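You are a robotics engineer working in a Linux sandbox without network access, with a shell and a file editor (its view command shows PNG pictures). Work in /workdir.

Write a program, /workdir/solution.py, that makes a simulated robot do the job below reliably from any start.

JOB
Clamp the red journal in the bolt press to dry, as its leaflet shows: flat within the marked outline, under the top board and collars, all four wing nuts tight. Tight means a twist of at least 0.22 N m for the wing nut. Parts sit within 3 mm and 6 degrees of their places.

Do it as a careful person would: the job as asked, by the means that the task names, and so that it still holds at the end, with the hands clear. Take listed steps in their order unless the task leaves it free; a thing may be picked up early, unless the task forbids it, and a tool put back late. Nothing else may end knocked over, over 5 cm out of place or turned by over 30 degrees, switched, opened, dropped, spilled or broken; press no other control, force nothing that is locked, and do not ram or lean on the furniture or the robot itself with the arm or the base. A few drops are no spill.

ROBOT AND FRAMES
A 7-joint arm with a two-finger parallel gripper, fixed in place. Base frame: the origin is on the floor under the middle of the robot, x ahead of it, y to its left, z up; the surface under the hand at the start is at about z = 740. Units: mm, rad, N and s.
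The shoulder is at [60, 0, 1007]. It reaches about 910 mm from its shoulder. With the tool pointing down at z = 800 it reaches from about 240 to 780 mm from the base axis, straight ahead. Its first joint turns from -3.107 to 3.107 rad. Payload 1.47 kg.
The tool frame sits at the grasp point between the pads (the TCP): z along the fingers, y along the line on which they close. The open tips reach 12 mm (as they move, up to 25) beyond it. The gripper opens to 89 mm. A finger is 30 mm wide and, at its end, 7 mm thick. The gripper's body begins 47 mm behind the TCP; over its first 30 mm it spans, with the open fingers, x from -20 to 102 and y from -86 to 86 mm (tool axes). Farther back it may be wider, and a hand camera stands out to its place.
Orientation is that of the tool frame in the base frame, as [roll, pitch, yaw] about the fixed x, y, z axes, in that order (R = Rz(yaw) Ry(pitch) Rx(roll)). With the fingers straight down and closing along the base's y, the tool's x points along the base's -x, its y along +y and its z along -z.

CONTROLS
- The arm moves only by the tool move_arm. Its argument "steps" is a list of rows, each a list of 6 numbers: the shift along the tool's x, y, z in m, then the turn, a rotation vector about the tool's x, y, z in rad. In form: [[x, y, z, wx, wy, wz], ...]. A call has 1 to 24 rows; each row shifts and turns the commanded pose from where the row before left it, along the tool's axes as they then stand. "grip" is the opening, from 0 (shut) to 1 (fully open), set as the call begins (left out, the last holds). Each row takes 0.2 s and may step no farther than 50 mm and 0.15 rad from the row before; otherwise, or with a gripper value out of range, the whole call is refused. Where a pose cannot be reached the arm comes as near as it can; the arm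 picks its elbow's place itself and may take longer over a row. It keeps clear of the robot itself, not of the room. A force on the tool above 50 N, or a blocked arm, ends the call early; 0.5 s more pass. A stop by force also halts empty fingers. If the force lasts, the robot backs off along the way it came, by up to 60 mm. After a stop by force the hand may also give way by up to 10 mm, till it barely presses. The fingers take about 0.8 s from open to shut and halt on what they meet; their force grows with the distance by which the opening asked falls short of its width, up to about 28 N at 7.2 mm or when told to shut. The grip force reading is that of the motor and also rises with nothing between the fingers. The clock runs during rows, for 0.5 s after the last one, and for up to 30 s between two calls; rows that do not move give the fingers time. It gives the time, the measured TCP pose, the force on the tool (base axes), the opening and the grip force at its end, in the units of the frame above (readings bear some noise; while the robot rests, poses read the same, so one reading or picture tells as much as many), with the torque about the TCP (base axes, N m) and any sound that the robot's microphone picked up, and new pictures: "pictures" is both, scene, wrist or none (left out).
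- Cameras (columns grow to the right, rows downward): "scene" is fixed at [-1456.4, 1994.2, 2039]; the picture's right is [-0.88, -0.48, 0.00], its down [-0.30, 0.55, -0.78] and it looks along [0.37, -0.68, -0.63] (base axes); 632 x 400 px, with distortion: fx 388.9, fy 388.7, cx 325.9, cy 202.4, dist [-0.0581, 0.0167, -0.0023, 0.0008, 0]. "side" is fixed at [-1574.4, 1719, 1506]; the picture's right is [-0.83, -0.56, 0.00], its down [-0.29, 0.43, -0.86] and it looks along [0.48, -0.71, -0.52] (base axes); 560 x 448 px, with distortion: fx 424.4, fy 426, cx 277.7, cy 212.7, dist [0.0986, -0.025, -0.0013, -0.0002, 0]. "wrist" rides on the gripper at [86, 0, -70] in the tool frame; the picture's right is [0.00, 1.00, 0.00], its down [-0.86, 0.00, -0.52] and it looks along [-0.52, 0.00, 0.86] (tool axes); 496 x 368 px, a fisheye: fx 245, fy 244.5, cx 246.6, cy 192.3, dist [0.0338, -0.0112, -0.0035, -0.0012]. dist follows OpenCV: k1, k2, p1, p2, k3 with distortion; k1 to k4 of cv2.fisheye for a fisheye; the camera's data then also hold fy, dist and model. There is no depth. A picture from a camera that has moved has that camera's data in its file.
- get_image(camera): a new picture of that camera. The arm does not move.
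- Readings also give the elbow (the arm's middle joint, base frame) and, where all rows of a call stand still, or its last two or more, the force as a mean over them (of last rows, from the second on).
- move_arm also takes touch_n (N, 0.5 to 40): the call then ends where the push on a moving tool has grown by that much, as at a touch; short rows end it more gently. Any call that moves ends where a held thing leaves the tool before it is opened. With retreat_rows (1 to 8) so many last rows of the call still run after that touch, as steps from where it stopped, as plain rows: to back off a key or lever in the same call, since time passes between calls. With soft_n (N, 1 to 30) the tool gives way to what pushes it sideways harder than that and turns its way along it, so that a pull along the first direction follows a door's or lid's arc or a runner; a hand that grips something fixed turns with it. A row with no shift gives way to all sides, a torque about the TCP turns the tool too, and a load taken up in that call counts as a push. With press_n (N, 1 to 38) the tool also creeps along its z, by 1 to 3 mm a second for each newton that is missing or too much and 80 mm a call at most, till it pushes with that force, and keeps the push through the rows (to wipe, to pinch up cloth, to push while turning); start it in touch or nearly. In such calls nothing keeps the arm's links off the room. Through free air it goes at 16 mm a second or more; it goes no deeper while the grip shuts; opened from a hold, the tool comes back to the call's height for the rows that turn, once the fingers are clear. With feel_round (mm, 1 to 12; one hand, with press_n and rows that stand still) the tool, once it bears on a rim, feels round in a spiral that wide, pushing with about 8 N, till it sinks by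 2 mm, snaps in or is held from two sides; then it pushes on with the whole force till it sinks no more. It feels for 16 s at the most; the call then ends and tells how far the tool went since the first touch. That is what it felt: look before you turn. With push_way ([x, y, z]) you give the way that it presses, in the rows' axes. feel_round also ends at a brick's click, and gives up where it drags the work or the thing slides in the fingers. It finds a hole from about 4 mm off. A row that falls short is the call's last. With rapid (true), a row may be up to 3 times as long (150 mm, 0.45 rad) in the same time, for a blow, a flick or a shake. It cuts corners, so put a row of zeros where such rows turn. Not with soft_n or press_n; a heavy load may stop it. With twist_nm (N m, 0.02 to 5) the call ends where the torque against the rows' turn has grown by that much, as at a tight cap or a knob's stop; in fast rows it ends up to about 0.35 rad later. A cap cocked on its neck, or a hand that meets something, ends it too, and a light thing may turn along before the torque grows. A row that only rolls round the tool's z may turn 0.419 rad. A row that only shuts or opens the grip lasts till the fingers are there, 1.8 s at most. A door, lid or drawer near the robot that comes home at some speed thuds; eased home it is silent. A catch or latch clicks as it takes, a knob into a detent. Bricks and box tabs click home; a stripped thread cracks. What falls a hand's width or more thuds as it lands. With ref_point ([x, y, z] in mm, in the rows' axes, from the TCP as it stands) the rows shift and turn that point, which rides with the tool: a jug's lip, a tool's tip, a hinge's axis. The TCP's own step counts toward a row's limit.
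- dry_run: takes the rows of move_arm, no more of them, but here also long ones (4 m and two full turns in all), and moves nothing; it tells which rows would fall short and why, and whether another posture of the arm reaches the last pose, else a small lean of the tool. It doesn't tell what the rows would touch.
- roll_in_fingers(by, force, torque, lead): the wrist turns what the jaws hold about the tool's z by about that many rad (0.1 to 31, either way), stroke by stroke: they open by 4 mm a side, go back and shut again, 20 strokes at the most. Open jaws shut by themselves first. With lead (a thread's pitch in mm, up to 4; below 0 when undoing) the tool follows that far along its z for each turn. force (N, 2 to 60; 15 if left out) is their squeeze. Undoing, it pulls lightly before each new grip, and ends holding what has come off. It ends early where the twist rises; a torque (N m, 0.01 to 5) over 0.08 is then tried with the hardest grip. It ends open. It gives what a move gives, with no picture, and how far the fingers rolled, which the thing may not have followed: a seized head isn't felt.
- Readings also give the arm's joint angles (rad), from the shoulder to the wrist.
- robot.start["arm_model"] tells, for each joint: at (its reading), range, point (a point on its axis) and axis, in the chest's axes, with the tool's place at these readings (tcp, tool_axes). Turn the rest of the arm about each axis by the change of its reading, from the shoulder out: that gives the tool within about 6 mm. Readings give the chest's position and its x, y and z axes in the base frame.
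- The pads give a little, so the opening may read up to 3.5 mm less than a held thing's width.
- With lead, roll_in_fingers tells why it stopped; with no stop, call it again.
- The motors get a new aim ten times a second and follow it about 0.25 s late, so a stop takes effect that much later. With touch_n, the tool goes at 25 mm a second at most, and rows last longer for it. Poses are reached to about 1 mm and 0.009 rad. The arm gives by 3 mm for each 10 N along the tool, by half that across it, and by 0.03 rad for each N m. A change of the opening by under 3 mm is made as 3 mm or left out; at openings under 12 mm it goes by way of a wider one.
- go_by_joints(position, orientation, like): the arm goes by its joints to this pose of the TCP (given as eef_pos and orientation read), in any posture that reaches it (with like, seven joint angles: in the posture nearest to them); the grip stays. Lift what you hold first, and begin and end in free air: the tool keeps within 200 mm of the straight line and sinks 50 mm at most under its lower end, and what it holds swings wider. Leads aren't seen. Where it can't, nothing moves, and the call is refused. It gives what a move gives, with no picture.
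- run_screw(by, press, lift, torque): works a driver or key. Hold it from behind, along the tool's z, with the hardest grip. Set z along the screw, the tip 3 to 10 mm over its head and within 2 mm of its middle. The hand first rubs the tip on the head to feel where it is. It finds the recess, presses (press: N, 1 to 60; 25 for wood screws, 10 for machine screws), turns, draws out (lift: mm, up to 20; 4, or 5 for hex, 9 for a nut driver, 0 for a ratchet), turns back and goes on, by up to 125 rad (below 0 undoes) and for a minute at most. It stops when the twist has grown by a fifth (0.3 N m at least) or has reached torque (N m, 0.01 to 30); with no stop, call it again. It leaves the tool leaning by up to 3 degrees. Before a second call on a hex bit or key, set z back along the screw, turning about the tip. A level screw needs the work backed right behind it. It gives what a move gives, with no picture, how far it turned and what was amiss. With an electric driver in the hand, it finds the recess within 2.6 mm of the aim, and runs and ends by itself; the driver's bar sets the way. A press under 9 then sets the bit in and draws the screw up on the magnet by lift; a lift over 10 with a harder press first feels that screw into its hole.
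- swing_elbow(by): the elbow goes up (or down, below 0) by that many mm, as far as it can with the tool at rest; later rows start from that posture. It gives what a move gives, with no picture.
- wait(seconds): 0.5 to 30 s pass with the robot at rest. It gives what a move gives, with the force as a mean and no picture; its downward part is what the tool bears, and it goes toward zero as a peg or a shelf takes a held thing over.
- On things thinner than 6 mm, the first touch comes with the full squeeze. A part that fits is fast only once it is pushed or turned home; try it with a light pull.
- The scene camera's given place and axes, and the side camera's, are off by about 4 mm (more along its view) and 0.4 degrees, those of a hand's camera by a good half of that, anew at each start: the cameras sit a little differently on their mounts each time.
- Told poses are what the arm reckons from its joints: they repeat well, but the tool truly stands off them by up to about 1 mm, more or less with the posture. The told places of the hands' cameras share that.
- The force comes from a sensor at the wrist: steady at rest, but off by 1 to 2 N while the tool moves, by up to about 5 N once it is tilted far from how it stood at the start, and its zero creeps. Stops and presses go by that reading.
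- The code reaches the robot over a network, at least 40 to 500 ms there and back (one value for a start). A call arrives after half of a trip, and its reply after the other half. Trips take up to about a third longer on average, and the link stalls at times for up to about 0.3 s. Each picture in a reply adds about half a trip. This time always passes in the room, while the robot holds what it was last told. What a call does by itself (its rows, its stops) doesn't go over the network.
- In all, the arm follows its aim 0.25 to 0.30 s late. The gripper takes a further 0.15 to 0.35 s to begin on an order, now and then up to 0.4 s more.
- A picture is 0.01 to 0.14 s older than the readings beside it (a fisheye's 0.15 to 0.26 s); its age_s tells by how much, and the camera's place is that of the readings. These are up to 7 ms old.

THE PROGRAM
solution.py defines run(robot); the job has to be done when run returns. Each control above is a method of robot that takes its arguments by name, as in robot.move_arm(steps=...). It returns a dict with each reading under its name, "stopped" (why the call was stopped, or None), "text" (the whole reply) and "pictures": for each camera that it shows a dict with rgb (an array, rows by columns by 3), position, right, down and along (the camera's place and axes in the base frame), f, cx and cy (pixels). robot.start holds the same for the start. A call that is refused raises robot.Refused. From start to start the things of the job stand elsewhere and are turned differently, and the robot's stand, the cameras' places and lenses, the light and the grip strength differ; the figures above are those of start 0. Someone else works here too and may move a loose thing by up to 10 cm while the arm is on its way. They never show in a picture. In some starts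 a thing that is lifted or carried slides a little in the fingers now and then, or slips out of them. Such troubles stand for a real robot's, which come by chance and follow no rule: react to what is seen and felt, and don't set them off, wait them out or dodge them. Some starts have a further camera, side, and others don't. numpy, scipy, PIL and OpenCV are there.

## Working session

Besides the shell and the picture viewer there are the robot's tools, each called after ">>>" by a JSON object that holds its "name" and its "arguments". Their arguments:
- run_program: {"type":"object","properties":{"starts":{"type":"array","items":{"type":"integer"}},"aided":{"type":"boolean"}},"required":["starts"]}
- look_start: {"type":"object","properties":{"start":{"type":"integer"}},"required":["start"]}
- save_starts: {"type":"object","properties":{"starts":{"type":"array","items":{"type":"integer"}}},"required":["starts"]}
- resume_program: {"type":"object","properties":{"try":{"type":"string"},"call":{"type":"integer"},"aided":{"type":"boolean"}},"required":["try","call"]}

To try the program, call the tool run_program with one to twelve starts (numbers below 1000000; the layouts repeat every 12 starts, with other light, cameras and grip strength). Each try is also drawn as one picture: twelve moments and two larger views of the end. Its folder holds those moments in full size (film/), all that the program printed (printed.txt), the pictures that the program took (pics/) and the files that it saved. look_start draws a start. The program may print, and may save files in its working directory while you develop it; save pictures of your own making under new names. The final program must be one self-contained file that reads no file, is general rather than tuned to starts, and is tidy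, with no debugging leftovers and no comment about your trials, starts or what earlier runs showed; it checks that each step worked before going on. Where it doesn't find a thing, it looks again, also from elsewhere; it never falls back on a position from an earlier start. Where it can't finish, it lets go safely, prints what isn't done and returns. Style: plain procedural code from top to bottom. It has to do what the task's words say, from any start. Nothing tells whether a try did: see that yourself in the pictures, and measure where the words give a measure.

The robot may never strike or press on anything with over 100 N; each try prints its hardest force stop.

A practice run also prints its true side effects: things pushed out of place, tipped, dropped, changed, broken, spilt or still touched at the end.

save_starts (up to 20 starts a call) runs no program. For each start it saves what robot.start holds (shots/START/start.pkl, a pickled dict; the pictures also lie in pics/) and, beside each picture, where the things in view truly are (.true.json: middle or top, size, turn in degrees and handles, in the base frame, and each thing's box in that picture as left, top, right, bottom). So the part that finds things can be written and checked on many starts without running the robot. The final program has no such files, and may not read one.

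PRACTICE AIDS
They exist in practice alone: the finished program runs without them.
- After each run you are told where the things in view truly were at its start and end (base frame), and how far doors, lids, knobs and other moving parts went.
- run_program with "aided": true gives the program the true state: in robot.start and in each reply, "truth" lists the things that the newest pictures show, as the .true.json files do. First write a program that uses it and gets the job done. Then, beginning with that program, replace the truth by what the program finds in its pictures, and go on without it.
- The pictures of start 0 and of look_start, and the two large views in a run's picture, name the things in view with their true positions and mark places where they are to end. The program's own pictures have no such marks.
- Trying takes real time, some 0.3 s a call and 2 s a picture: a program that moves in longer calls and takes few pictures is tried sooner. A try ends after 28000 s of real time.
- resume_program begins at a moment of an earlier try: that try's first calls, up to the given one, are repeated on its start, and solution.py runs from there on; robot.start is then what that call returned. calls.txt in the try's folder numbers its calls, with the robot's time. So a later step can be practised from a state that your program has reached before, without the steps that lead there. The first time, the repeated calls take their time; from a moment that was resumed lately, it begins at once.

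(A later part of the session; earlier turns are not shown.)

```bash
cd /workdir && cat src/g_hand.py src/h_job.py src/x_run.py
```

```text
# ---------------------------------------------------------------- picking up and putting down

def grasp(cost, point, floor, yaw, tilt, width, inset=15):
    """An option to close on a point, with the fingers' lowest corner at the floor's height.

    The point lies inset from that corner; in a steeply tilted hand it lies as far into the corner as it can.
    """
    height, side = point[2] - floor, 1 if tilt >= 0 else -1
    if abs(tilt) > 0.15:
        inset = height * np.tan(np.pi / 4 - abs(tilt))
    tool = tool_pose(point - height * UP - side * inset * toward(yaw), yaw, tilt)
    return cost, tool @ pose((15 * side, 0, -tip_length(width))), width


def hover_over(thing, plan, refit, hover):
    """Plans a grasp, and places the thing anew from just above it till the plan stays the same, or there is none."""
    for attempt in range(4):
        map_obstacles(without=thing)
        planned = plan(thing)
        if not planned:
            break
        above = raised(planned.tool, hover)
        if attempt and apart(above, S.tool) < 8 and np.linalg.norm(turn_between(above, S.tool)) < 0.15:
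            break
        map_obstacles()
        open_to(planned.opening)
        travel(above, planned.joints)
        if attempt < 3:
            refit(thing, look())
    return planned


def hold(kind, grip, opening, joints):
    """Notes what the shut fingers hold, and its pose in the tool's frame."""
    corners = np.vstack(SHAPES[kind])
    S.held = SimpleNamespace(kind=kind, grip=grip, width=S.opening, opening=opening, origin=S.tool, joints=joints,
                             points=apply(grip, skin(*zip(corners.min(0), corners.max(0)))))


def pick_up(thing, plan, refit, hover):
    """Takes a thing and lifts it; gives the grasp as it was planned, or None if there is no room for one."""
    planned = hover_over(thing, plan, refit, hover)
    if not planned:
        return None
    tool, width = planned.tool, planned.width
    if abs(S.opening - planned.opening) > 3:
        open_to(planned.opening)
    settle_at(raised(tool, 30))
    if feel_to(tool) and S.tool[2, 3] > tool[2, 3] + 2.5:
        raise Setback(f'the fingers met something on their way down to the {thing.kind}')
    if not is_upright(thing.pose):
        # A part on its side is low: feel the floor, then leave room for the tips to swing out as they shut.
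        feel_to(raised(tool, -9), step=1.2, force=3)
        swing = tip_length(width + 4) - tip_length(planned.opening)
        tool = raised(tool, S.tool[2, 3] + swing + 0.5 - tool[2, 3])
    settle_at(tool)
    grip = inverse(tool) @ thing.pose
    grip[::2, 3] += (inverse(S.tool) @ tool)[::2, 3]
    least = 0 if planned.purpose == 'fetch' else width - 7
    if shut(least - 4) < max(least, 2) or S.opening > width + 4 and thing.kind not in MIDDLES:
        raise Setback(f"the fingers didn't close on the {thing.kind}")
    hold(thing.kind, grip, planned.opening, planned.joints)
    S.loose = [other for other in S.loose if other is not thing]
    map_obstacles()
    if S.opening > width + 4 and planned.purpose != 'fetch':
        raise Setback(f"the {thing.kind} doesn't sit in the fingers as it should")
    move_to(raised(S.tool, 45), step=12)
    return planned


def let_go():
    open_to(S.held.opening)
    move_to(raised(S.tool, 45), step=20)


def set_down(tool, joints):
    """Lowers the held thing till it rests, however it shifts in the fingers then; lets go, and gives its pose."""
    travel(raised(tool, 50), joints)
    touched = feel_to(raised(tool, 10), step=5)
    S.held.width = 0
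    if not (touched or feel_to(raised(tool, -20), step=1.2, force=3)):
        raise Setback(f'nothing bears the {S.held.kind}')
    resting = S.tool @ S.held.grip
    let_go()
    return resting


def resting_on(spot, tool):
    """The tool's pose, shifted so that the held part just rests on a spot."""
    part = tool @ S.held.grip
    x, y, _ = apply(part, (0, 0, MIDDLES[S.held.kind]))
    return shifted(tool, spot - (x, y, apply(part, np.vstack(SHAPES[S.held.kind]))[:, 2].min()))


def free_spots():
    """Places on the table, within easy reach, with room all round; as (room, place)."""
    room = room_on(S.table)
    return [(min(room[i, j], 110), np.array([MAP_X[i], MAP_Y[j], S.table]))
            for i, j in product(range(0, len(MAP_X), 20), range(0, len(MAP_Y), 20))
            if room[i, j] > 55 and 420 < np.hypot(MAP_X[i], MAP_Y[j]) < 660]


def put_aside():
    """Puts the held part down in a free spot, pointing outward, and tipped toward its side if it lay head down."""
    kind, part = S.held.kind, S.held.origin @ S.held.grip
    pointing = heading(S.held.origin) if abs(part[2, 2]) > 0.9 else heading(part, 2)
    tools = [S.held.origin @ pose(turn=(0, lean, 0)) for lean in (0.68, -0.68) if part[2, 2] < -0.3]
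    tools = [(0, tool) for tool in tools if (tool @ S.held.grip)[2, 2] > part[2, 2]] + [(3, S.held.origin)]
    tips, options = box((30, S.opening, 0), tip_length(S.opening)), []
    for (room, spot), (cost, tool), turn in product(free_spots(), tools, np.arange(-3, 3.1, 0.5)):
        tool = resting_on(spot + 3 * UP, level(0, 0, 0, azimuth(spot) + turn - pointing) @ tool)
        tool = raised(tool, max(0, S.table + 2 - apply(tool, tips)[:, 2].min()))
        options.append((cost + np.linalg.norm(spot - part[:3, 3]) / 250 - room / 60 + 0.5 * abs(turn), tool))
    resting = set_down(*choose(options, [round(S.opening), S.held.opening]))
    S.loose.append(new_thing(kind, resting, S.table))
    return S.loose[-1]


def stand_up():
    """Swings a part that lay on its side upright, and stands it on the top board or the table; else puts it aside."""
    kind, axis = S.held.kind, S.held.grip[:3, 2]
    places = [(abs(x) / 50 + abs(turn), apply(S.press, (x, 42 * side, BOARD_TOP)),
               heading(S.press) - side * np.pi / 2 + turn)
              for side, x, turn in product((1, -1), (0, -30, 30), (0, -0.35, 0.35))]
    taken = [middle_of(part) for part in S.loose]
    places = [place for place in places if all(np.linalg.norm(place[1] - other) > 60 for other in taken)]
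    places += [(4 - room / 60, spot, azimuth(spot) + turn) for room, spot in free_spots() for turn in (-1.2, 1.2)]
    upright = np.arctan2(axis[0], -axis[2])
    tilts = [tilt for tilt in (1.65, 1.52, 1.39, 1.27, 1.15) if 0 < upright - tilt < 0.65]
    options = [(cost + 3 * (upright - tilt), resting_on(spot, tool_pose((0, 0, 0), yaw, tilt)), spot[2])
               for (cost, spot, yaw), tilt in product(places, tilts)]
    try:
        tool, joints, floor = choose(options, [round(S.opening), S.held.opening])
    except Setback:
        return put_aside()
    resting = set_down(tool, joints)
    S.loose.append(new_thing(kind, level(*resting[:2, 3], floor, heading(resting)), floor))
    return S.loose[-1]


def fitting_grasps(part):
    """Grasps that serve to mount an upright part, or to stand up one that lies on its side."""
    T, floor = part.pose, part.floor + 2
    if is_upright(T) and part.kind == 'nut':
        wings = apply(T, (0, 0, 19))
        return [grasp(0, wings, part.floor + PINCH_HEIGHT, heading(T) + flip, 0, 4) for flip in (0, np.pi)]
    if is_upright(T):
        yaws = azimuth(T[:3, 3]) + np.arange(-7, 8) * np.pi / 8
        return [grasp(0, apply(T, (0, 0, 9)), floor, yaw, 0, 24) for yaw in yaws]
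    along, width, inset = (17, 41, 10) if part.kind == 'nut' else (6, 24, 4)
    return [grasp(0, apply(T, (0, 0, along)), floor, heading(T, 2), 0, width, inset)] if T[2, 2] > -0.9 else []


def fetching_grasps(part):
    """Grasps from all sides that only serve to fetch a part; those square to it are the best."""
    corners, options = apply(part.pose, np.vstack(SHAPES[part.kind])), []
    leans = [(0, inset) for inset in (5, 10, 15, 20, 25)] + [(0.13, 23), (-0.13, 23)]
    leans += [(tilt, 15) for tilt in (-0.3, 0.3, 0.55, 0.8, 1.0)]
    for turn in np.arange(32) * np.pi / 16:
        yaw = heading(part.pose) + turn
        across = corners @ toward(yaw + np.pi / 2)
        point = (corners[across > across.max() - 2].mean(0) + corners[across < across.min() + 2].mean(0)) / 2
        skew = 0 if part.kind == 'collar' and is_upright(part.pose) else abs(wrap(turn, np.pi / 2))
        options += [grasp(abs(tilt) + 2 * skew + abs(inset - 15) / 50 - np.ptp(across) / 100, point, part.floor + 2,
                          yaw, tilt, round(np.ptp(across)), inset) for tilt, inset in leans]
    return options


def plan_part(part):
    """The best grasp on a collar or nut: one fit to mount it, else to stand it up, else to fetch it; or None.

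    Where there is no room, the margins of the map are shrunk, and the rest is left to the sense of touch.
    """
    tries = [('mount' if is_upright(part.pose) else 'stand up', fitting_grasps(part), 6)]
    tries += product(['fetch'], [fetching_grasps(part)], (6, 0, -8, -20))
    for purpose, grasps, margin in tries:
        map_obstacles(part, margin)
        options = [(cost + (16 - gap) / 12, tool, width, max(width + gap, 22))
                   for (cost, tool, width), gap in product(grasps, (16, 8))]
        try:
            tool, joints, width, opening = choose([o for o in options if hand_is_clear(o[1], o[2:])], [], HOVER)
        except Setback:
            continue
        return SimpleNamespace(tool=tool, joints=joints, width=width, opening=opening, purpose=purpose)
    return None


def refit_part(part, view):
    T, match = fit_part(view, part.kind, [*middle_of(part)[:2], part.floor])
    if match < 0:
        raise Setback(f"the {part.kind} isn't where it was")
    part.pose = T


def look_closely(part):
    map_obstacles()
    open_to(0)
    refit_part(part, look_down_on(middle_of(part), 170))


def plan_drag(part):
    """The pose in which the shut fingertips bear on a part, the posture over it, and a way toward open room."""
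    map_obstacles(part, -8)
    height = 2 * COLLAR_RADIUS if part.kind == 'collar' and not is_upright(part.pose) else 11
    top, room = np.r_[apply(part.pose, (0, 0, 6))[:2], part.floor + height], room_on(part.floor)

    def drawback(way):
        along = np.minimum(map_at(room, np.linspace(top, top + way, 8)), 40)
        return (abs(np.hypot(*(top + way)[:2]) - 520) / 8 - along[-1] - along.mean() - along[2:].min()) / 20

    ways = sorted((length * toward(yaw) for length in (20, 35, 50) for yaw in np.arange(16) * np.pi / 8), key=drawback)
    # The hand's tilt, and the place across the fingertips that bears on the part.
    leans = [(0, 0), (0, -11), (0, 11), (0.15, 13), (-0.15, -13), (0.3, 15), (-0.3, -15),
             (0.3, -15), (-0.3, 15), (0.6, -15), (0.9, -15)]
    tools = [(abs(tilt) + abs(across) / 30, tool_pose(top, yaw, tilt) @ pose((-across, 0, -tip_length(0))))
             for (tilt, across), yaw in product(leans, np.arange(24) * np.pi / 12)]
    tools = [(cost, tool) for cost, tool in tools if hand_is_clear(tool, [0])]
    return choose([(cost + drawback(way), tool, way) for (cost, tool), way in product(tools, ways[:10])
                   if line_clearance(tool, shifted(tool, 1.25 * way)) > 0], [0], HOVER)


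def drag_clear(part):
    """Draws a part toward open room, with the shut fingertips pressed on its top."""
    tool, joints, way = plan_drag(part)
    map_obstacles()
    travel(raised(tool, HOVER), joints)
    if not feel_to(raised(tool, -7), step=2, force=3) or S.tool[2, 3] > tool[2, 3] + 17:
        raise Setback(f"the fingers didn't come down on the {part.kind}")
    send(rows_to(shifted(S.tool, way), 3), press_n=4, push_way=(-S.tool[2, :3]).tolist())
    move_to(raised(S.tool, HOVER))
    part.pose = shifted(part.pose, way)
    look_closely(part)


def times_tried(part):
    return sum(apart(part.pose, earlier) < 15 for earlier in S.tried)


def take_part(kind):
    """Ends with a collar or nut held upright in an upright hand."""
    part = min(loose(kind), key=lambda part: apart(part.pose, S.press) + 200 * times_tried(part) + 6000 * part.doubt)
    S.tried.append(part.pose)
    if times_tried(part) % 3 == 0:
        look_closely(part)
        drag_clear(part)
    for _ in range(7):
        planned = pick_up(part, plan_part, refit_part, HOVER)
        if not planned:
            look_closely(part)
            if not plan_part(part):
                drag_clear(part)
        elif planned.purpose == 'mount':
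            return
        else:
            part = stand_up() if planned.purpose == 'stand up' else put_aside()
    raise Setback(f"the {kind} won't stand upright")


# ---------------------------------------------------------------- the journal

def plan_journal(journal):
    edge = apply(journal.pose, (0, 0, JOURNAL[1]))
    options = [grasp(0, edge, edge[2] - 20, heading(journal.pose) + flip, 0, 24) for flip in (0, np.pi)]
    tool, joints, _ = choose(options, [50], 70)
    return SimpleNamespace(tool=tool, joints=joints, width=24, opening=50, purpose='mount')


def refit_journal(journal, view):
    T, score = locate(view, EDGE_MARKS, journal.pose, 30, 0.3)
    if score < 0.7:
        raise Setback("the journal isn't where it was")
    journal.pose = S.rest = T


def lay_journal():
    """Sets the journal's spine on the far line of the outline, and lets its front edge down on a finger."""
    pick_up(loose('journal')[0], plan_journal, refit_journal, 70)
    options = []
    for side, flip, slope in product((0, np.pi), (0, np.pi), (0.66, 0.78, 0.56)):
        near = S.press @ level(0, 0, 0, side)
        spine = near @ pose((0, 2 - JOURNAL[1] / 2, 0), (slope - np.pi / 2, 0, 0))
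        tool = spine @ level(0, -JOURNAL[2] / 2, 0, flip) @ inverse(S.held.grip)
        fingertip = apply(tool, (0, -32 * np.sign(tool[2, 1]), tip_length(50)))
        low = shifted(tool, apply(near, (0, JOURNAL[1] / 2 - 6, 3)) - fingertip)
        options.append((4 * abs(slope - 0.66), low, tool, near[:3, 1]))
    low, joints, tool, outward = choose(options, [50], 70)
    travel(raised(tool, 70), joints)
    bolts_offset(look(), range(4))
    if feel_to(raised(tool, 20)) or not feel_to(raised(tool, -12), step=1.5, force=3):
        raise Setback("the journal didn't meet the base where it should")
    open_to(50)
    S.journal_in = True
    feel_to(low, step=3, force=8)
    move_to(shifted(S.tool, 32 * outward), step=3)
    move_to(raised(S.tool, 60))
    map_obstacles()


def push_journal(spot, normal, proud, beyond):
    """Pushes a side of the journal that stands proud back to its line, or beyond, with the shut fingers' edges."""
    line = apply(S.press, spot + FINGER[0][0] * normal + (14 + tip_length(0)) * UP)
    way = S.press[:3, :3] @ normal
    yaw = np.arctan2(way[1], way[0])
    S.journal_in = False
    map_obstacles()
    S.journal_in = True
    start, joints = choose([(0, tool_pose(line + (proud + 5) * way, yaw + turn)) for turn in (0, np.pi)], [0], 70)
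    map_obstacles()
    travel(raised(start, 70), joints)
    move_to(raised(start, 24))
    if not feel_to(start):
        feel_to(shifted(start, -(proud + 5 + beyond) * way), step=1.5, force=6)
        move_to(shifted(S.tool, 4 * way))
    move_to(raised(S.tool, 70))


def square_journal():
    """Nudges the journal till it lies evenly within the outline."""
    open_to(0)
    half_x, half_y = JOURNAL[0] / 2, JOURNAL[1] / 2
    sides = [(np.array([x, side * half_y, 0]), np.array([0, side, 0])) for side in (1, -1) for x in (-42, 42)]
    sides += [(np.array([side * half_x, 0, 0]), np.array([side, 0, 0])) for side in (1, -1)]
    corners, beyond, pushed = box(JOURNAL), np.full(len(sides), 0.3), None
    for nudge in range(12):
        journal, score = locate(measure_press(), COVER_MARKS, S.press, 50, 0.6)
        if score < 1.3:
            raise Setback("the journal doesn't lie flat on the base")
        off = inverse(shifted(S.press, -S.glint)) @ journal
        if np.abs(apply(off, corners) - corners).max() < 1.1 + 0.06 * nudge:
            return
        proud = [(apply(off, spot) - spot) @ normal for spot, normal in sides]
        if pushed is not None:
            beyond[pushed] += np.clip(0.8 * proud[pushed], -1, 1.5)
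        pushed = int(np.argmax(proud))
        spot, normal = sides[pushed]
        if pushed < 4 and proud[pushed ^ 1] > 0.6 * proud[pushed]:
            spot = spot * (0, 1, 0)
        push_journal(spot, normal, proud[pushed] + 15 * abs(off[1, 0]), beyond[pushed])
    raise Setback("the journal won't stay within the outline")


# ---------------------------------------------------------------- board and collars

def slip_over_bolts(tool, depth):
    """Lowers the held thing from over the bolts' tips, where tool has it, by depth; tells whether it went on."""
    settle_at(raised(tool, 7))
    feel_to(raised(S.tool, -7 - depth - 3), step=2)
    # A thing that has slid down in the fingers meets the tips early.
    early = max(S.tool[2, 3] - tool[2, 3] - 1.5, 0)
    tips = tool[2, 3] + early
    for _ in range(2):
        if tips - S.tool[2, 3] < depth - 2:
            send([STILL] * 3, press_n=8, feel_round=4, push_way=(-S.tool[2, :3]).tolist())
    if tips - S.tool[2, 3] < 0.6 * depth:
        move_to(raised(S.tool, 30), step=10)
        return False
    S.held.grip = shifted(S.held.grip, -early * S.tool[2, :3])
    return True


def plan_board(board):
    middle = apply(board.pose, (0, 0, BOARD[2] + 20))
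    options = [grasp(2 * abs(tilt), middle, middle[2] - 16, heading(board.pose) + flip, tilt, 20)
               for flip in (0, np.pi) for tilt in (0, 0.2, 0.4, 0.6, -0.2)]
    tool, joints, _ = choose(options, [20, 44], 90)
    return SimpleNamespace(tool=tool, joints=joints, width=20, opening=44, purpose='mount')


def refit_board(board, view):
    rough, score = scan([view], BOARD_MARKS, board.pose, 30, 0.3)
    board.pose, holes = locate(view, HOLE_MARKS, rough, 6, 0.05)
    if score < 2 or holes < 0.2:
        raise Setback("the top board isn't where it was")


def refit_held_board():
    """Measures how the board sits in the fingers now."""
    view, board = look(), S.tool @ S.held.grip
    rough = [scan([view], HOLE_MARKS, raised(board, -sunk), 14, 0.05)[0] for sunk in (0, 4, 8, 12)]
    board, score = max((refine([view], HOLE_MARKS, guess, (1, 1, 2, 0, 0, 0.01)) for guess in rough),
                       key=lambda fit: fit[1])
    if score < 0.25:
        raise Setback('the top board has shifted too far in the fingers')
    S.held.grip = inverse(S.tool) @ board


def put_board_on():
    pick_up(loose('board')[0], plan_board, refit_board, 90)
    places = [S.press @ level(0, 0, BOLT_LENGTH, flip) for flip in (0, np.pi)]
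    tool, joints, place = choose([(0, place @ inverse(S.held.grip), place) for place in places], [20, 44], 30)
    travel(raised(tool, 30), joints)
    for _ in range(2):
        refit_held_board()
        if slip_over_bolts(place @ inverse(S.held.grip), BOLT_LENGTH - JOURNAL[2]):
            S.board_on = True
            let_go()
            return
        move_to(raised(tool, 30), step=10)
    raise Setback("the top board didn't go over the bolts")


def bolt_tip(bolt):
    return apply(S.press, BOLTS[bolt] + BOLT_LENGTH * UP)


def check_bolt(bolt):
    """Makes sure that a bolt bears what it bore; gives how far off its place it looks."""
    view, before = look(), (bolt in S.collars, bolt in S.nuts)
    offset = bolts_offset(view, [bolt])
    inspect_bolt(view, bolt)
    if before != (bolt in S.collars, bolt in S.nuts):
        raise Setback("the bolt doesn't bear what it bore")
    return offset


def mount(bolt, yaws, openings, depth):
    """Lowers the held part over a bolt by depth; gives the point on the bolt's axis that it was aimed at."""
    def over(place, yaw):
        tool = tool_pose((0, 0, 0), yaw)
        return shifted(tool, place - (tool @ S.held.grip)[:3, 3])

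    tool, joints = choose([(0, over(bolt_tip(bolt), yaw)) for yaw in yaws], openings, 40)
    for trust in (0.5, 1, 0):
        travel(raised(tool, 40), joints)
        aim = bolt_tip(bolt) + trust * check_bolt(bolt)
        if slip_over_bolts(over(aim, heading(tool)), depth):
            return aim
    raise Setback(f"the {S.held.kind} didn't go over its bolt")


def put_collar_on(bolt):
    take_part('collar')
    mount(bolt, azimuth(bolt_tip(bolt)) + np.arange(-2, 2.1, 0.5), [24, 40], BOLT_LENGTH - BOARD_TOP)
    S.collars.add(bolt)
    let_go()
    map_obstacles()


# ---------------------------------------------------------------- wing nuts

def roll(angle, step, **options):
    count = int(abs(angle) / step) + 1
    return send([[0, 0, 0, 0, 0, angle / count]] * count, **options)


def twist():
    """The torque that resists a clockwise turn."""
    return S.reply['torque'][2]


def stroke_start(bolt):
    """The yaw from which the wrist makes half a turn clockwise most easily."""
    return azimuth(bolt_tip(bolt)) + np.pi / 2


def pinch_nut(bolt):
    """Shuts the fingers on the wings of a nut that is on its bolt.

    Gives the angle that a stroke from here may have, and the torque read with the fingers still open.
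    """
    nut, start = S.nuts[bolt], stroke_start(bolt)
    angle = 0.6 + (heading(S.press) + nut.yaw - start - 0.6) % np.pi
    place = apply(S.press, BOLTS[bolt] + nut.offset + (nut.height + PINCH_HEIGHT + tip_length(4)) * UP)
    tool = tool_pose(place, start - np.pi + angle)
    open_to(52)
    if apart(tool, S.tool) > 5 or S.tool[2, 3] > tool[2, 3] + 5:
        if S.tool[2, 3] < tool[2, 3] + 30:
            move_to(raised(S.tool, 45))
        travel(raised(tool, 45), choose([(0, tool)], [], 45)[1])
        felt = nut.yaw
        check_bolt(bolt)
        if abs(wrap(nut.yaw - felt, np.pi)) > 0.4:
            raise Setback("the nut's wings don't stand as they stood")
        nut.yaw = felt
        if feel_to(tool, step=5) and S.tool[2, 3] > tool[2, 3] + 3:
            raise Setback('the fingers met something on their way down to the nut')
    else:
        roll(wrap(heading(S.tool) - start + np.pi / 2) + np.pi / 2 - angle, 0.41)
    settle_at(tool)
    zero = twist()
    if not 2 < shut() < 8:
        raise Setback("the fingers didn't close on the nut's wings")
    return angle, zero


def start_nut(bolt):
    """Sets a nut on its bolt, unless one sits there, and turns it till the thread holds it against a pull."""
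    if bolt in S.nuts:
        angle, axis = pinch_nut(bolt)[0], S.tool[:3, 3]
        del S.nuts[bolt]
        hold('nut', pose((0, 0, PINCH_HEIGHT + tip_length(4)), (np.pi, 0, 0)), 22, S.joints)
    else:
        take_part('nut')
        angle, axis = np.pi, mount(bolt, [stroke_start(bolt)], [4], NUT_SINKS)
    roll(angle, 0.145, press_n=5, ref_point=[*apply(inverse(S.tool), axis)[:2], 0])
    seated = S.tool
    if not feel_to(raised(seated, 10), step=1):
        raise Setback("the nut didn't take the thread")
    move_to(seated)
    nut = S.nuts[bolt] = new_nut((seated @ S.held.grip)[2, 3] - S.press[2, 3])
    nut.yaw, nut.started = heading(seated) - heading(S.press), True
    nut.offset = (apply(inverse(S.press), axis) - BOLTS[bolt]) * (1, 1, 0)
    open_to(52)
    map_obstacles()


def turn_nut(bolt, step):
    """One stroke of about half a turn, or till the nut is tight; gives the angle that it turned."""
    angle, zero = pinch_nut(bolt)
    nut, before = S.nuts[bolt], S.tool
    if nut.tight or roll(angle, step, twist_nm=0.2):
        for _ in range(10):
            if twist() - zero > TWIST:
                break
            send([[0, 0, 0, 0, 0, 0.022], STILL])
    turned = (heading(before) - heading(S.tool) + 1) % (2 * np.pi) - 1
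    nut.yaw, nut.height = heading(S.tool) - heading(S.press), nut.height - PITCH * turned / (2 * np.pi)
    nut.tight = twist() - zero > TWIST
    if turned > 2.5:
        axis = apply(inverse(S.press), (before + S.tool)[:3, 3] / 2) - BOLTS[bolt]
        nut.offset += 0.7 * (axis - nut.offset) * (1, 1, 0)
    return turned


def run_nut_down(bolt):
    """Turns a nut down till it is just clear of its collar, so that it can't tilt the board."""
    nut = S.nuts[bolt]
    for _ in range(20):
        if nut.height < COLLAR_TOP + 2 or nut.tight:
            break
        turn_nut(bolt, 0.2)
    if nut.height > COLLAR_TOP + 3:
        raise Setback("the nut doesn't run down its bolt")


def tighten_nuts():
    """Goes round the nuts crosswise, a stroke for each, till none of them gives any more."""
    firm = 0
    for stroke in range(80):
        turned, nut = turn_nut(stroke % 4, 0.04), S.nuts[stroke % 4]
        firm = firm + 1 if nut.tight and turned < 0.1 else 0
        if firm == 4:
            return
        if nut.height < COLLAR_TOP - 4:
            break
    raise Setback("a nut doesn't come tight")


# ---------------------------------------------------------------- the job

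def begin(robot):
    vars(S).clear()
    vars(S).update(robot=robot, held=None, camera_fix=np.eye(4), calibrated=False, surveys=0, tried=[], table=TABLE,
                   press=np.eye(4), journal_in=False, board_on=False, collars=set(), nuts={})
    note(robot.start)
    learn_arm(robot.start)
    S.lens = apply(inverse(S.tool), robot.start['pictures']['wrist']['position'])
    S.heights = np.full((len(MAP_X), len(MAP_Y)), S.table + 115, np.float32)


def free_hand():
    """Puts down whatever is still in the fingers, or lets go of it if it is fast, and lifts the hand clear."""
    if S.held:
        S.held.width = 0
        if shut() > 2 and not feel_to(raised(S.tool, 30), force=6):
            return put_aside() if S.held.kind in MIDDLES else set_down(S.held.origin, S.held.joints)
    S.held = None
    if S.opening > 2 and S.reply['gripper_force'] > 10:
        open_to(min(S.opening + 16, 89))
    move_to(raised(S.tool, 45))


def check_press():
    """Measures the press anew, and makes sure that it still bears all its collars."""
    free_hand()
    open_to(0)
    measure_press()
    if len(S.collars) < 4:
        raise Setback('a collar is missing')


def work():
    """Does what is left of the job, in the leaflet's order."""
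    take_stock()
    if not S.calibrated:
        measure_bench()
    if not S.journal_in:
        lay_journal()
    if not S.board_on:
        square_journal()
        put_board_on()
        take_stock()
    for bolt in range(4):
        if bolt not in S.collars:
            put_collar_on(bolt)
    for bolt in range(4):
        if bolt not in S.nuts or not S.nuts[bolt].started:
            check_press()
            start_nut(bolt)
        run_nut_down(bolt)
    tighten_nuts()
    check_press()
    if len(S.nuts) < 4:
        raise Setback('a nut is missing')


def left_to_do():
    steps = [('laying the journal in the press', S.journal_in), ('putting the top board on', S.board_on),
             ('putting on all collars', len(S.collars) == 4), ('putting on all wing nuts', len(S.nuts) == 4),
             ('tightening the wing nuts', False)]
    return [step for step, done in steps if not done]


def run(robot):
    begin(robot)
    least_left, fruitless = np.inf, 0
    while fruitless < 12:
        try:
            if S.surveys:
                free_hand()
            work()
            print('The journal is clamped and all four wing nuts are tight.')
            return
        except (Setback, robot.Refused) as setback:
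            print(f'Setback: {setback}.')
        left = 10 - S.journal_in - S.board_on - len(S.collars) - len(S.nuts)
        least_left, fruitless = (left, 0) if left < least_left else (least_left, fruitless + 1)
    try:
        free_hand()
    except (Setback, robot.Refused):
        print('The hand could not be moved clear.')
    print('Not done:', '; '.join(left_to_do()) + '.')
```

```bash
cd /workdir && ls; ls dev; ls -d */026* 2>/dev/null; cat dev/lg.sh; cat dev/sum.py; cat dev/stress.py; cat dev/mk.sh
```

```text
dev
pics
runs
shots
solution.py
src
src_old1
src_old2
src_old3
start0
cam0.py
close.pk
crops.py
f1.py
f2.py
f3.py
fails.py
feel.py
jr.py
kin0.py
lay.py
lg.sh
lib0.py
m0.png
m1.png
mk.sh
mont.py
off.py
pk.py
post.py
reg.py
reg2.py
resume.py
rs.py
rz.sh
slips.py
stress.py
sub.py
sum.py
t1.py
t10.py
t11.py
t2.py
t20.py
t21.py
t22.py
t23.py
t24.py
t25.py
t26.py
t27.py
t28.py
t29.py
t3.py
t30.py
t31.py
t32.py
t33.py
t34.py
t35.py
t36.py
t37.py
t38.py
t39.py
t4.py
t40.py
t41.py
t42.py
t43.py
t44.py
t45.py
t46.py
t5.py
t6.py
t7.py
t8.py
t9.py
tail.py
tips.py
trk.py
v.png
v2.png
vw.py
x0.npy
x1.py
runs/026_start158
runs/026_start159
runs/026_start160
runs/026_start161
runs/026_start163
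runs/026_start165
runs/026_start166
runs/026_start167
#!/bin/bash
# lg.sh run from to  (call numbers)
awk -v a=$2 -v b=$3 '/^  #/{n=substr($1,2)+0} n>=a&&n<=b' /workdir/runs/$1/log.txt | grep -v -E '^fit_part|^truth $|look_from|<travel' | sed -E 's/stopped in row ([0-9]+): the force on the tool changed.*/TOUCH\1/; s/<(take_part|pick_up) / /; s/ cpu[0-9.]+//' | cut -c1-${4:-190}
import sys,glob,re
for d in sorted(glob.glob(f'/workdir/runs/{sys.argv[1]}_start*'),key=lambda d:int(d.split('start')[1])):
    L=open(d+'/log.txt').read().split('\n'); n=0; out=[]
    for l in L:
        m=re.match(r'  #(\d+)',l)
        if m: n=int(m[1]); 
        if m and 'heard' in l: out.append(f'{n}:[{l.split("heard")[1][:30].strip()}]')
        if l.startswith('work SETBACK'): out.append(f'{n}:{l[13:]}')
        if 'Traceback' in l: out.append('CRASH')
    print(d.split('/')[-1],n,L[-2],'| refused',sum(l.startswith('REFUSED') for l in L),'|','; '.join(out)[:600])
_rng = np.random.default_rng(); _dropped = set(); _mount = mount
def mount(bolt, *a):
    key = (S.held.kind, bolt)
    if key not in _dropped and key in (('collar', 3), ('nut', 0), ('nut', 1), ('nut', 2), ('nut', 3)):
        _dropped.add(key)
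        p = apply(S.press, (_rng.uniform(-120, 120), _rng.uniform(-85, 85), 0)); p[2] = S.table + 190
        travel(*choose([(0, tool_pose(p, azimuth(p) + t)) for t in (0, 1, -1)], [], 0)); LOG('DROP', key, p)
        open_to(45); send([STILL] * 3); raise Setback('TEST drop')
    return _mount(bolt, *a)
_tp = take_part
def take_part(kind):
    if kind not in _dropped:
        _dropped.add(kind); p = min(loose(kind), key=lambda part: apart(part.pose, S.press)); look_closely(p); drag_clear(p)
    _tp(kind)
def run_nut_down(bolt): pass
def tighten_nuts(): pass
#!/bin/bash
# mk.sh [final | extra tail]
cd /workdir
cat src/[a-x]_*.py > solution.py
if [ "$1" != final ]; then cat dev/tail.py $1 >> solution.py; fi
python3 -c "import ast;ast.parse(open('/workdir/solution.py').read())"
```

```bash
cd /workdir && python3 dev/sum.py 026; cat dev/tail.py; ls runs/026_start166 | head -20
```

```text
026_start158 811 END 1502.4 | refused 1 | 247:TEST drop; 370:TEST drop; 469:TEST drop; 588:TEST drop; 731:TEST drop
026_start159 986 END 1723.0 | refused 5 | 223:[: thud]; 224:TEST drop; 426:TEST drop; 568:TEST drop; 713:TEST drop; 887:TEST drop
026_start160 940 END 1500.3 | refused 7 | 232:TEST drop; 358:TEST drop; 440:[: thud]; 440:the nut slipped in the fingers; 607:[: thud]; 608:TEST drop; 667:the nut isn't where it was; 728:[: thud]; 729:TEST drop; 837:the nut slipped in the fingers; 884:[: thud]; 885:TEST drop
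026_start161 860 END 1491.4 | refused 2 | 237:[: thud, thud]; 238:TEST drop; 362:TEST drop; 502:TEST drop; 623:TEST drop; 697:the nut isn't where it was; 786:TEST drop
026_start163 962 END 1608.6 | refused 2 | 229:TEST drop; 355:TEST drop; 487:TEST drop; 622:TEST drop; 787:TEST drop; 886:nothing bears the nut
026_start165 943 END 1799.8 | refused 2 | 232:TEST drop; 394:TEST drop; 538:TEST drop; 652:[: thud]; 653:TEST drop; 822:TEST drop
026_start166 1334 END 2401.9 | refused 8 | 138:the collar isn't where it was; 290:[: thud]; 291:TEST drop; 397:the nut isn't where it was; 465:TEST drop; 576:TEST drop; 711:TEST drop; 854:[: thud]; 855:TEST drop; 894:the nut isn't where it was; 933:the nut isn't where it was; 974:the nut isn't where it was; 1014:the nut isn't where it was; 1053:the nut isn't where it was; 1093:the nut isn't where it was; 1133:the nut isn't where it was; 1171:the nut isn't where it was; 1213:the nut isn't where it was; 1253:the nut isn't where it was; 1292:the nut isn't where it was; 1333:the nut isn't where it was
026_start167 1569 END 2932.3 | refused 15 | 233:[: thud]; 234:TEST drop; 320:the nut slipped in the fingers; 381:TEST drop; 436:the nut isn't where it was; 497:TEST drop; 586:the nut slipped in the fingers; 716:[: thud]; 717:TEST drop; 834:the nut slipped in the fingers; 899:the fingers didn't close on the nut; 974:the nut isn't where it was; 1041:[: thud]; 1041:the nut slipped in the fingers; 1184:the nut won't stand upright; 1237:the nut slipped in the fingers; 1302:[: thud]; 1302:the nut slipped in the fingers; 1396:TEST drop; 1501:the nut isn't where it was


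# ======== development logging (not part of the final program)
import pickle as _pk, traceback as _tb, time as _time, sys as _sys
np.set_printoptions(precision=2, suppress=True, linewidth=200)
_log = None
_n = [0]
def LOG(*a):
    global _log
    if _log is None: _log = open('log.txt', 'w')
    print(*a, file=_log, flush=True)
def _fmt(x):
    if isinstance(x, np.ndarray) and x.shape == (4, 4): return f'<{x[0,3]:.1f} {x[1,3]:.1f} {x[2,3]:.1f} y{np.degrees(heading(x)):.1f} z{x[2,2]:.2f}>'
    if isinstance(x, (tuple, list)): return '(' + ', '.join(_fmt(e) for e in x[:8]) + ')'
    if isinstance(x, (float, np.floating)): return f'{x:.2f}'
    if isinstance(x, SimpleNamespace): return f'{x.kind}{_fmt(x.pose)}' if hasattr(x, 'pose') else f'{_fmt(x.tool)} o{x.opening} {getattr(x, "purpose", "")} w{x.width}' if hasattr(x, 'tool') else 'ns'
    return str(x)[:70] if not callable(x) else x.__name__
class _Robot:
    def __init__(s, r): s.r = r; s.start = r.start; s.Refused = r.Refused
    def __getattr__(s, name):
        def call(**k):
            _n[0] += 1
            try: r = getattr(s.r, name)(**k)
            except s.r.Refused as e: LOG('REFUSED', name, e, np.array(k.get('like', [])), S.joints); raise
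            f = _sys._getframe(1); st = []
            while f and f.f_code.co_name not in ('work', 'run') and len(st) < 12:
                if f.f_code.co_name not in ('w', 'send', '<listcomp>', 'run'): st.append(f.f_code.co_name)
                f = f.f_back
            o = {a: b for a, b in k.items() if a not in ('steps', 'position', 'orientation', 'like', 'push_way', 'ref_point', 'pictures')}
            extra = [l for l in r['text'].split('\n') if not any(l.startswith(p) for p in ('time_s', 'eef_pos', 'orientation', 'contact_force', 'torque', 'gripper_', 'joint', 'elbow', 'chest', 'stopped', 'mean force', 'pic', 'wrist'))]
            LOG(f"  #{_n[0]} {r['time_s']} {'<'.join(st[:3])} n{len(k.get('steps', []))} {_fmt([f'{a}={_fmt(b)}' for a, b in o.items()]) if o else ''} {r['eef_pos']} y{np.degrees(r['orientation'][2]):.1f} F{r['contact_force']} Tz{r['torque'][2]} w{r['gripper_width']}/{r['gripper_force']:.0f}", ('q' + str(np.array(r['joint angles']))) if name != 'move_arm' or 'twist_nm' in k else '', (r['stopped'] or '')[:(260 if 'twist_nm' in k else 75)], *extra)
            return r
        return call
def _trace(name, show_args=False):
    fn = globals()[name]
    def w(*a, **k):
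        t = _time.process_time()
        try: r = fn(*a, **k)
        except Setback as e: LOG(f'{name} SETBACK {e}'); raise
        LOG(f'{name}', _fmt([x for x in a if not isinstance(x, (list, SimpleNamespace)) or hasattr(x, 'pose')]) if show_args else '', '->', _fmt(r), f'cpu{_time.process_time() - t:.1f}')
        return r
    w.__name__ = name; globals()[name] = w
for _f in ('calibrate', 'find_parts', 'locate', 'plan_part', 'plan_board', 'plan_journal', 'slip_over_bolts', 'find'): _trace(_f)
for _f in ('fit_part', 'push_journal', 'turn_nut', 'start_nut', 'put_collar_on', 'run_nut_down', 'mount', 'work', 'check_bolt', 'free_hand'): _trace(_f, True)
_fs = fit_solids
def fit_solids(view, colour, solids, guess, turn_step):
    r = _fs(view, colour, solids, guess, turn_step)
    if _sys._getframe(1).f_code.co_name in ('bolts_offset', 'fit_press'): LOG('bolts', _fmt(guess), '->', _fmt(r))
    return r
_rh = refit_held_board
def refit_held_board(*a):
    g = S.held.grip; _rh(*a); d = inverse(g) @ S.held.grip; LOG('held moved', d[:3, 3], np.degrees(turn_between(np.eye(4), d)))
_look = look
def look():
    v = _look(); f = _sys._getframe(1)
    while f.f_code.co_name in ('look_from', 'look_down_on', '<listcomp>', 'w'): f = f.f_back
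    name = f'v{_n[0]:04d}_{f.f_code.co_name}'
    _pk.dump(dict(pictures={'wrist': S.reply['pictures']['wrist']}, eef=S.tool[:3, 3], R=S.tool[:3, :3], r={'gripper_width': S.opening}, truth=S.reply.get('truth'),
                  fix=S.camera_fix, press=S.press, table=S.table, held=S.held, collars=set(S.collars), board_on=S.board_on, nuts=S.nuts), open(name + '.pkl', 'wb'))
    if S.nuts: LOG('nuts', {b: (round(float(n.height), 1), round(float(np.degrees(n.yaw + heading(S.press))) % 180), n.offset[:2].round(1).tolist()) for b, n in S.nuts.items()})
    if S.reply.get('truth'):
        LOG('truth', ' | '.join(f"{t['name'].split()[-1]} {t['centre']} {t['yaw']:.0f} t{t['tilt']}" for t in S.reply['truth'] if 'centre' in t and t['name'] in ('bolt press', 'red journal', 'top board', 'wing nut', 'black collar') and np.hypot(t['centre'][0] - S.tool[0, 3], t['centre'][1] - S.tool[1, 3]) < 110))
    return v
_run = run
def run(robot):
    try: _run(_Robot(robot))
    except Exception: LOG(_tb.format_exc()); print(_tb.format_exc()[-600:])
    LOG('END', S.reply['time_s'])
_trace('drag_clear', True); _trace('put_aside'); _trace('stand_up')
calls.txt
film
film.png
log.txt
pics
printed.txt
solution.py
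v0003_survey.pkl
v0005_survey.pkl
v0007_survey.pkl
v0010_survey.pkl
v0012_survey.pkl
v0014_survey.pkl
v0017_measure_bench.pkl
v0021_measure_bench.pkl
v0025_measure_bench.pkl
v0029_measure_bench.pkl
v0039_hover_over.pkl
v0053_lay_journal.pkl
v0065_measure_press.pkl
```

```bash
cd /workdir && dev/lg.sh 026_start166 855 935 210 | grep -v -E 'survey|go_by_joints' | head -70
```

```text
  #855 1541.2 mount<start_nut n3  [627.0, -54.3, 930.1] y-5.3 F[-0.8, 0.0, 0.5] Tz-0.01 w44.9/0  
start_nut SETBACK TEST drop
work SETBACK TEST drop
  #856 1542.4 move_to<free_hand n2  [626.2, -53.9, 974.3] y-5.3 F[-0.7, -0.2, 0.3] Tz-0.01 w44.9/0  
free_hand () -> None
nuts {0: (57.6, 83, [0.0, 0.0]), 1: (58.5, 66, [0.0, 0.0]), 2: (59.3, 71, [0.0, 0.0])}
nuts {0: (57.6, 83, [0.0, 0.0]), 1: (58.5, 66, [0.0, 0.0]), 2: (59.3, 71, [0.0, 0.0])}
nuts {0: (57.6, 83, [0.0, 0.0]), 1: (58.5, 66, [0.0, 0.0]), 2: (59.3, 71, [0.0, 0.0])}
nuts {0: (57.6, 83, [0.0, 0.0]), 1: (58.5, 66, [0.0, 0.0]), 2: (59.3, 71, [0.0, 0.0])}
truth press [608.0, -184.0, 790.0] -126 t0 | journal [609.0, -184.0, 786.0] 54 t180 | board [607.0, -184.0, 820.0] -126 t0 | collar [624.0, -79.0, 820.0] -98 t0 | collar [701.0, -135.0, 820.0] -132 t0 | nut [65
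nuts {0: (57.6, 83, [0.0, 0.0]), 1: (58.5, 66, [0.0, 0.0]), 2: (59.3, 71, [0.0, 0.0])}
nuts {0: (57.6, 83, [0.0, 0.0]), 1: (58.5, 66, [0.0, 0.0]), 2: (59.3, 71, [0.0, 0.0])}
find  -> <606.0 -186.0 773.5 y55.7 z1.00>
nuts {0: (57.6, 84, [0.0, 0.0]), 1: (58.5, 67, [0.0, 0.0]), 2: (59.3, 73, [0.0, 0.0])}
truth press [608.0, -184.0, 790.0] -126 t0 | journal [609.0, -184.0, 786.0] 54 t180 | board [607.0, -184.0, 820.0] -126 t0 | collar [514.0, -232.0, 820.0] -138 t180 | collar [624.0, -79.0, 820.0] -98 t0 | nut [
bolts <608.0 -187.0 773.5 y54.9 z1.00> -> (<606.8 -183.6 773.5 y54.2 z1.00>, 0.73)
bolts <606.8 -183.6 773.5 y54.2 z1.00> -> (<606.8 -183.7 773.5 y54.2 z1.00>, 0.73)
find_parts  -> (nut<645.0 -59.7 761.8 y29.8 z-1.00>)
  #874 1577.4 move_to<free_hand<check_press n2  [550.3, -148.9, 968.2] y-34.3 F[-1.2, -0.1, 0.8] Tz0.0 w0.0/20  
free_hand () -> None
  #875 1578.3 open_to<check_press n1 (grip=0.00) [550.3, -148.9, 968.3] y-34.3 F[-1.2, -0.1, 0.8] Tz0.0 w0.0/19  
nuts {0: (57.6, 83, [0.0, 0.0]), 1: (58.5, 66, [0.0, 0.0]), 2: (59.3, 74, [0.0, 0.0])}
truth press [608.0, -184.0, 790.0] -126 t0 | journal [609.0, -184.0, 786.0] 54 t180 | board [607.0, -184.0, 820.0] -126 t0 | collar [514.0, -232.0, 820.0] -138 t180 | collar [624.0, -79.0, 820.0] -98 t0 | nut [
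bolts <608.8 -184.7 773.5 y56.6 z1.00> -> (<606.8 -183.8 773.5 y54.2 z1.00>, 0.74)
bolts <606.8 -183.8 773.5 y54.2 z1.00> -> (<606.8 -183.8 773.5 y54.2 z1.00>, 0.74)
plan_part  -> None
  #878 1582.2 open_to<look_closely n1 (grip=0.00) [552.4, -144.3, 923.0] y-35.6 F[-0.9, -0.3, 0.9] Tz0.01 w0.0/19  
nuts {0: (57.6, 83, [0.0, 0.0]), 1: (58.5, 66, [0.0, 0.0]), 2: (59.3, 74, [0.0, 0.0])}
truth collar [624.0, -79.0, 820.0] -98 t0 | nut [650.0, -58.0, 754.0] 51 t66 | nut [624.0, -79.0, 844.0] -98 t0
plan_part  -> None
  #886 1599.1 feel_to<drag_clear n24 (touch_n=3) [662.2, -48.8, 781.5] y30.1 F[-0.6, -0.4, 0.6] Tz0.01 w0.0/21  TOUCH24
  #887 1600.5 feel_to<drag_clear n10 (touch_n=3) [662.4, -48.7, 780.8] y30.1 F[-0.5, -0.5, -0.1] Tz0.0 w0.0/20  TOUCH3
  #888 1604.7 drag_clear<take_part n17 (press_n=4) [708.7, -30.7, 767.6] y30.1 F[-2.8, -1.4, 3.9] Tz-0.01 w0.0/20  
  #889 1605.9 move_to<drag_clear n2  [708.3, -29.9, 821.0] y30.1 F[-0.8, -0.6, -0.3] Tz0.0 w0.0/20  
  #890 1606.8 open_to<look_closely<drag_clear n1 (grip=0.00) [708.4, -30.1, 821.1] y30.1 F[-0.6, -0.6, 0.0] Tz0.0 w0.0/20  
nuts {0: (57.6, 83, [0.0, 0.0]), 1: (58.5, 66, [0.0, 0.0]), 2: (59.3, 74, [0.0, 0.0])}
truth collar [624.0, -79.0, 820.0] -98 t0 | nut [656.0, -61.0, 748.0] 82 t90 | nut [624.0, -79.0, 844.0] -98 t0
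drag_clear SETBACK the nut isn't where it was
start_nut SETBACK the nut isn't where it was
work SETBACK the nut isn't where it was
  #895 1614.3 move_to<free_hand n2  [625.5, -37.2, 942.6] y-3.8 F[-1.1, 0.4, 0.8] Tz-0.04 w0.0/20  
free_hand () -> None
nuts {0: (57.6, 83, [0.0, 0.0]), 1: (58.5, 66, [0.0, 0.0]), 2: (59.3, 74, [0.0, 0.0])}
nuts {0: (57.6, 83, [0.0, 0.0]), 1: (58.5, 66, [0.0, 0.0]), 2: (59.3, 74, [0.0, 0.0])}
nuts {0: (57.6, 83, [0.0, 0.0]), 1: (58.5, 66, [0.0, 0.0]), 2: (59.3, 74, [0.0, 0.0])}
nuts {0: (57.6, 83, [0.0, 0.0]), 1: (58.5, 66, [0.0, 0.0]), 2: (59.3, 74, [0.0, 0.0])}
truth collar [624.0, -79.0, 820.0] -98 t0 | nut [656.0, -61.0, 748.0] 82 t90 | nut [624.0, -79.0, 844.0] -98 t0
nuts {0: (57.6, 83, [0.0, 0.0]), 1: (58.5, 66, [0.0, 0.0]), 2: (59.3, 74, [0.0, 0.0])}
truth press [608.0, -184.0, 790.0] -126 t0 | journal [609.0, -184.0, 786.0] 54 t180 | board [607.0, -184.0, 820.0] -126 t0 | collar [592.0, -287.0, 820.0] 126 t0 | nut [592.0, -288.0, 844.0] -118 t0
nuts {0: (57.6, 83, [0.0, 0.0]), 1: (58.5, 66, [0.0, 0.0]), 2: (59.3, 74, [0.0, 0.0])}
find  -> <608.0 -184.0 773.5 y54.1 z1.00>
nuts {0: (57.6, 83, [0.0, 0.0]), 1: (58.5, 66, [0.0, 0.0]), 2: (59.3, 74, [0.0, 0.0])}
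truth press [608.0, -184.0, 790.0] -126 t0 | journal [609.0, -184.0, 786.0] 54 t180 | board [607.0, -184.0, 820.0] -126 t0 | collar [514.0, -232.0, 820.0] -138 t180
bolts <609.0 -186.0 773.5 y54.9 z1.00> -> (<607.1 -183.7 773.5 y54.2 z1.00>, 0.73)
bolts <607.1 -183.7 773.5 y54.2 z1.00> -> (<607.1 -183.6 773.5 y54.2 z1.00>, 0.73)
find_parts  -> (nut<644.4 -61.4 748.0 y86.7 z0.00>)
  #914 1648.0 move_to<free_hand<check_press n2  [546.1, -161.1, 968.7] y-18.7 F[-1.1, -0.1, 0.6] Tz-0.01 w0.0/20  
free_hand () -> None
  #915 1648.9 open_to<check_press n1 (grip=0.00) [546.2, -161.1, 968.4] y-18.7 F[-0.9, -0.1, 0.8] Tz-0.01 w0.0/19  
nuts {0: (57.6, 83, [0.0, 0.0]), 1: (58.5, 66, [0.0, 0.0]), 2: (59.3, 74, [0.0, 0.0])}
truth press [608.0, -184.0, 790.0] -126 t0 | journal [609.0, -184.0, 786.0] 54 t180 | board [607.0, -184.0, 820.0] -126 t0 | collar [514.0, -232.0, 820.0] -138 t180
bolts <609.1 -184.6 773.5 y54.2 z1.00> -> (<606.9 -183.5 773.5 y54.2 z1.00>, 0.73)
bolts <606.9 -183.5 773.5 y54.2 z1.00> -> (<606.9 -183.5 773.5 y54.2 z1.00>, 0.73)
plan_part  -> None
  #918 1652.8 open_to<look_closely n1 (grip=0.00) [543.7, -162.0, 923.3] y-18.7 F[-1.0, 0.0, 0.9] Tz-0.01 w0.0/19  
nuts {0: (57.6, 83, [0.0, 0.0]), 1: (58.5, 66, [0.0, 0.0]), 2: (59.3, 74, [0.0, 0.0])}
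truth collar [624.0, -79.0, 820.0] -98 t0 | nut [656.0, -61.0, 748.0] 82 t90 | nut [624.0, -79.0, 844.0] -98 t0
plan_part  -> None
  #924 1666.5 feel_to<drag_clear n24 (touch_n=3) [663.1, -48.4, 782.3] y45.0 F[-0.6, -0.4, 0.3] Tz0.01 w0.0/20  
  #925 1668.1 feel_to<drag_clear n8 (touch_n=3) [662.7, -48.6, 779.0] y45.0 F[-0.6, -0.1, 0.9] Tz0.0 w0.0/19  TOUCH4
```

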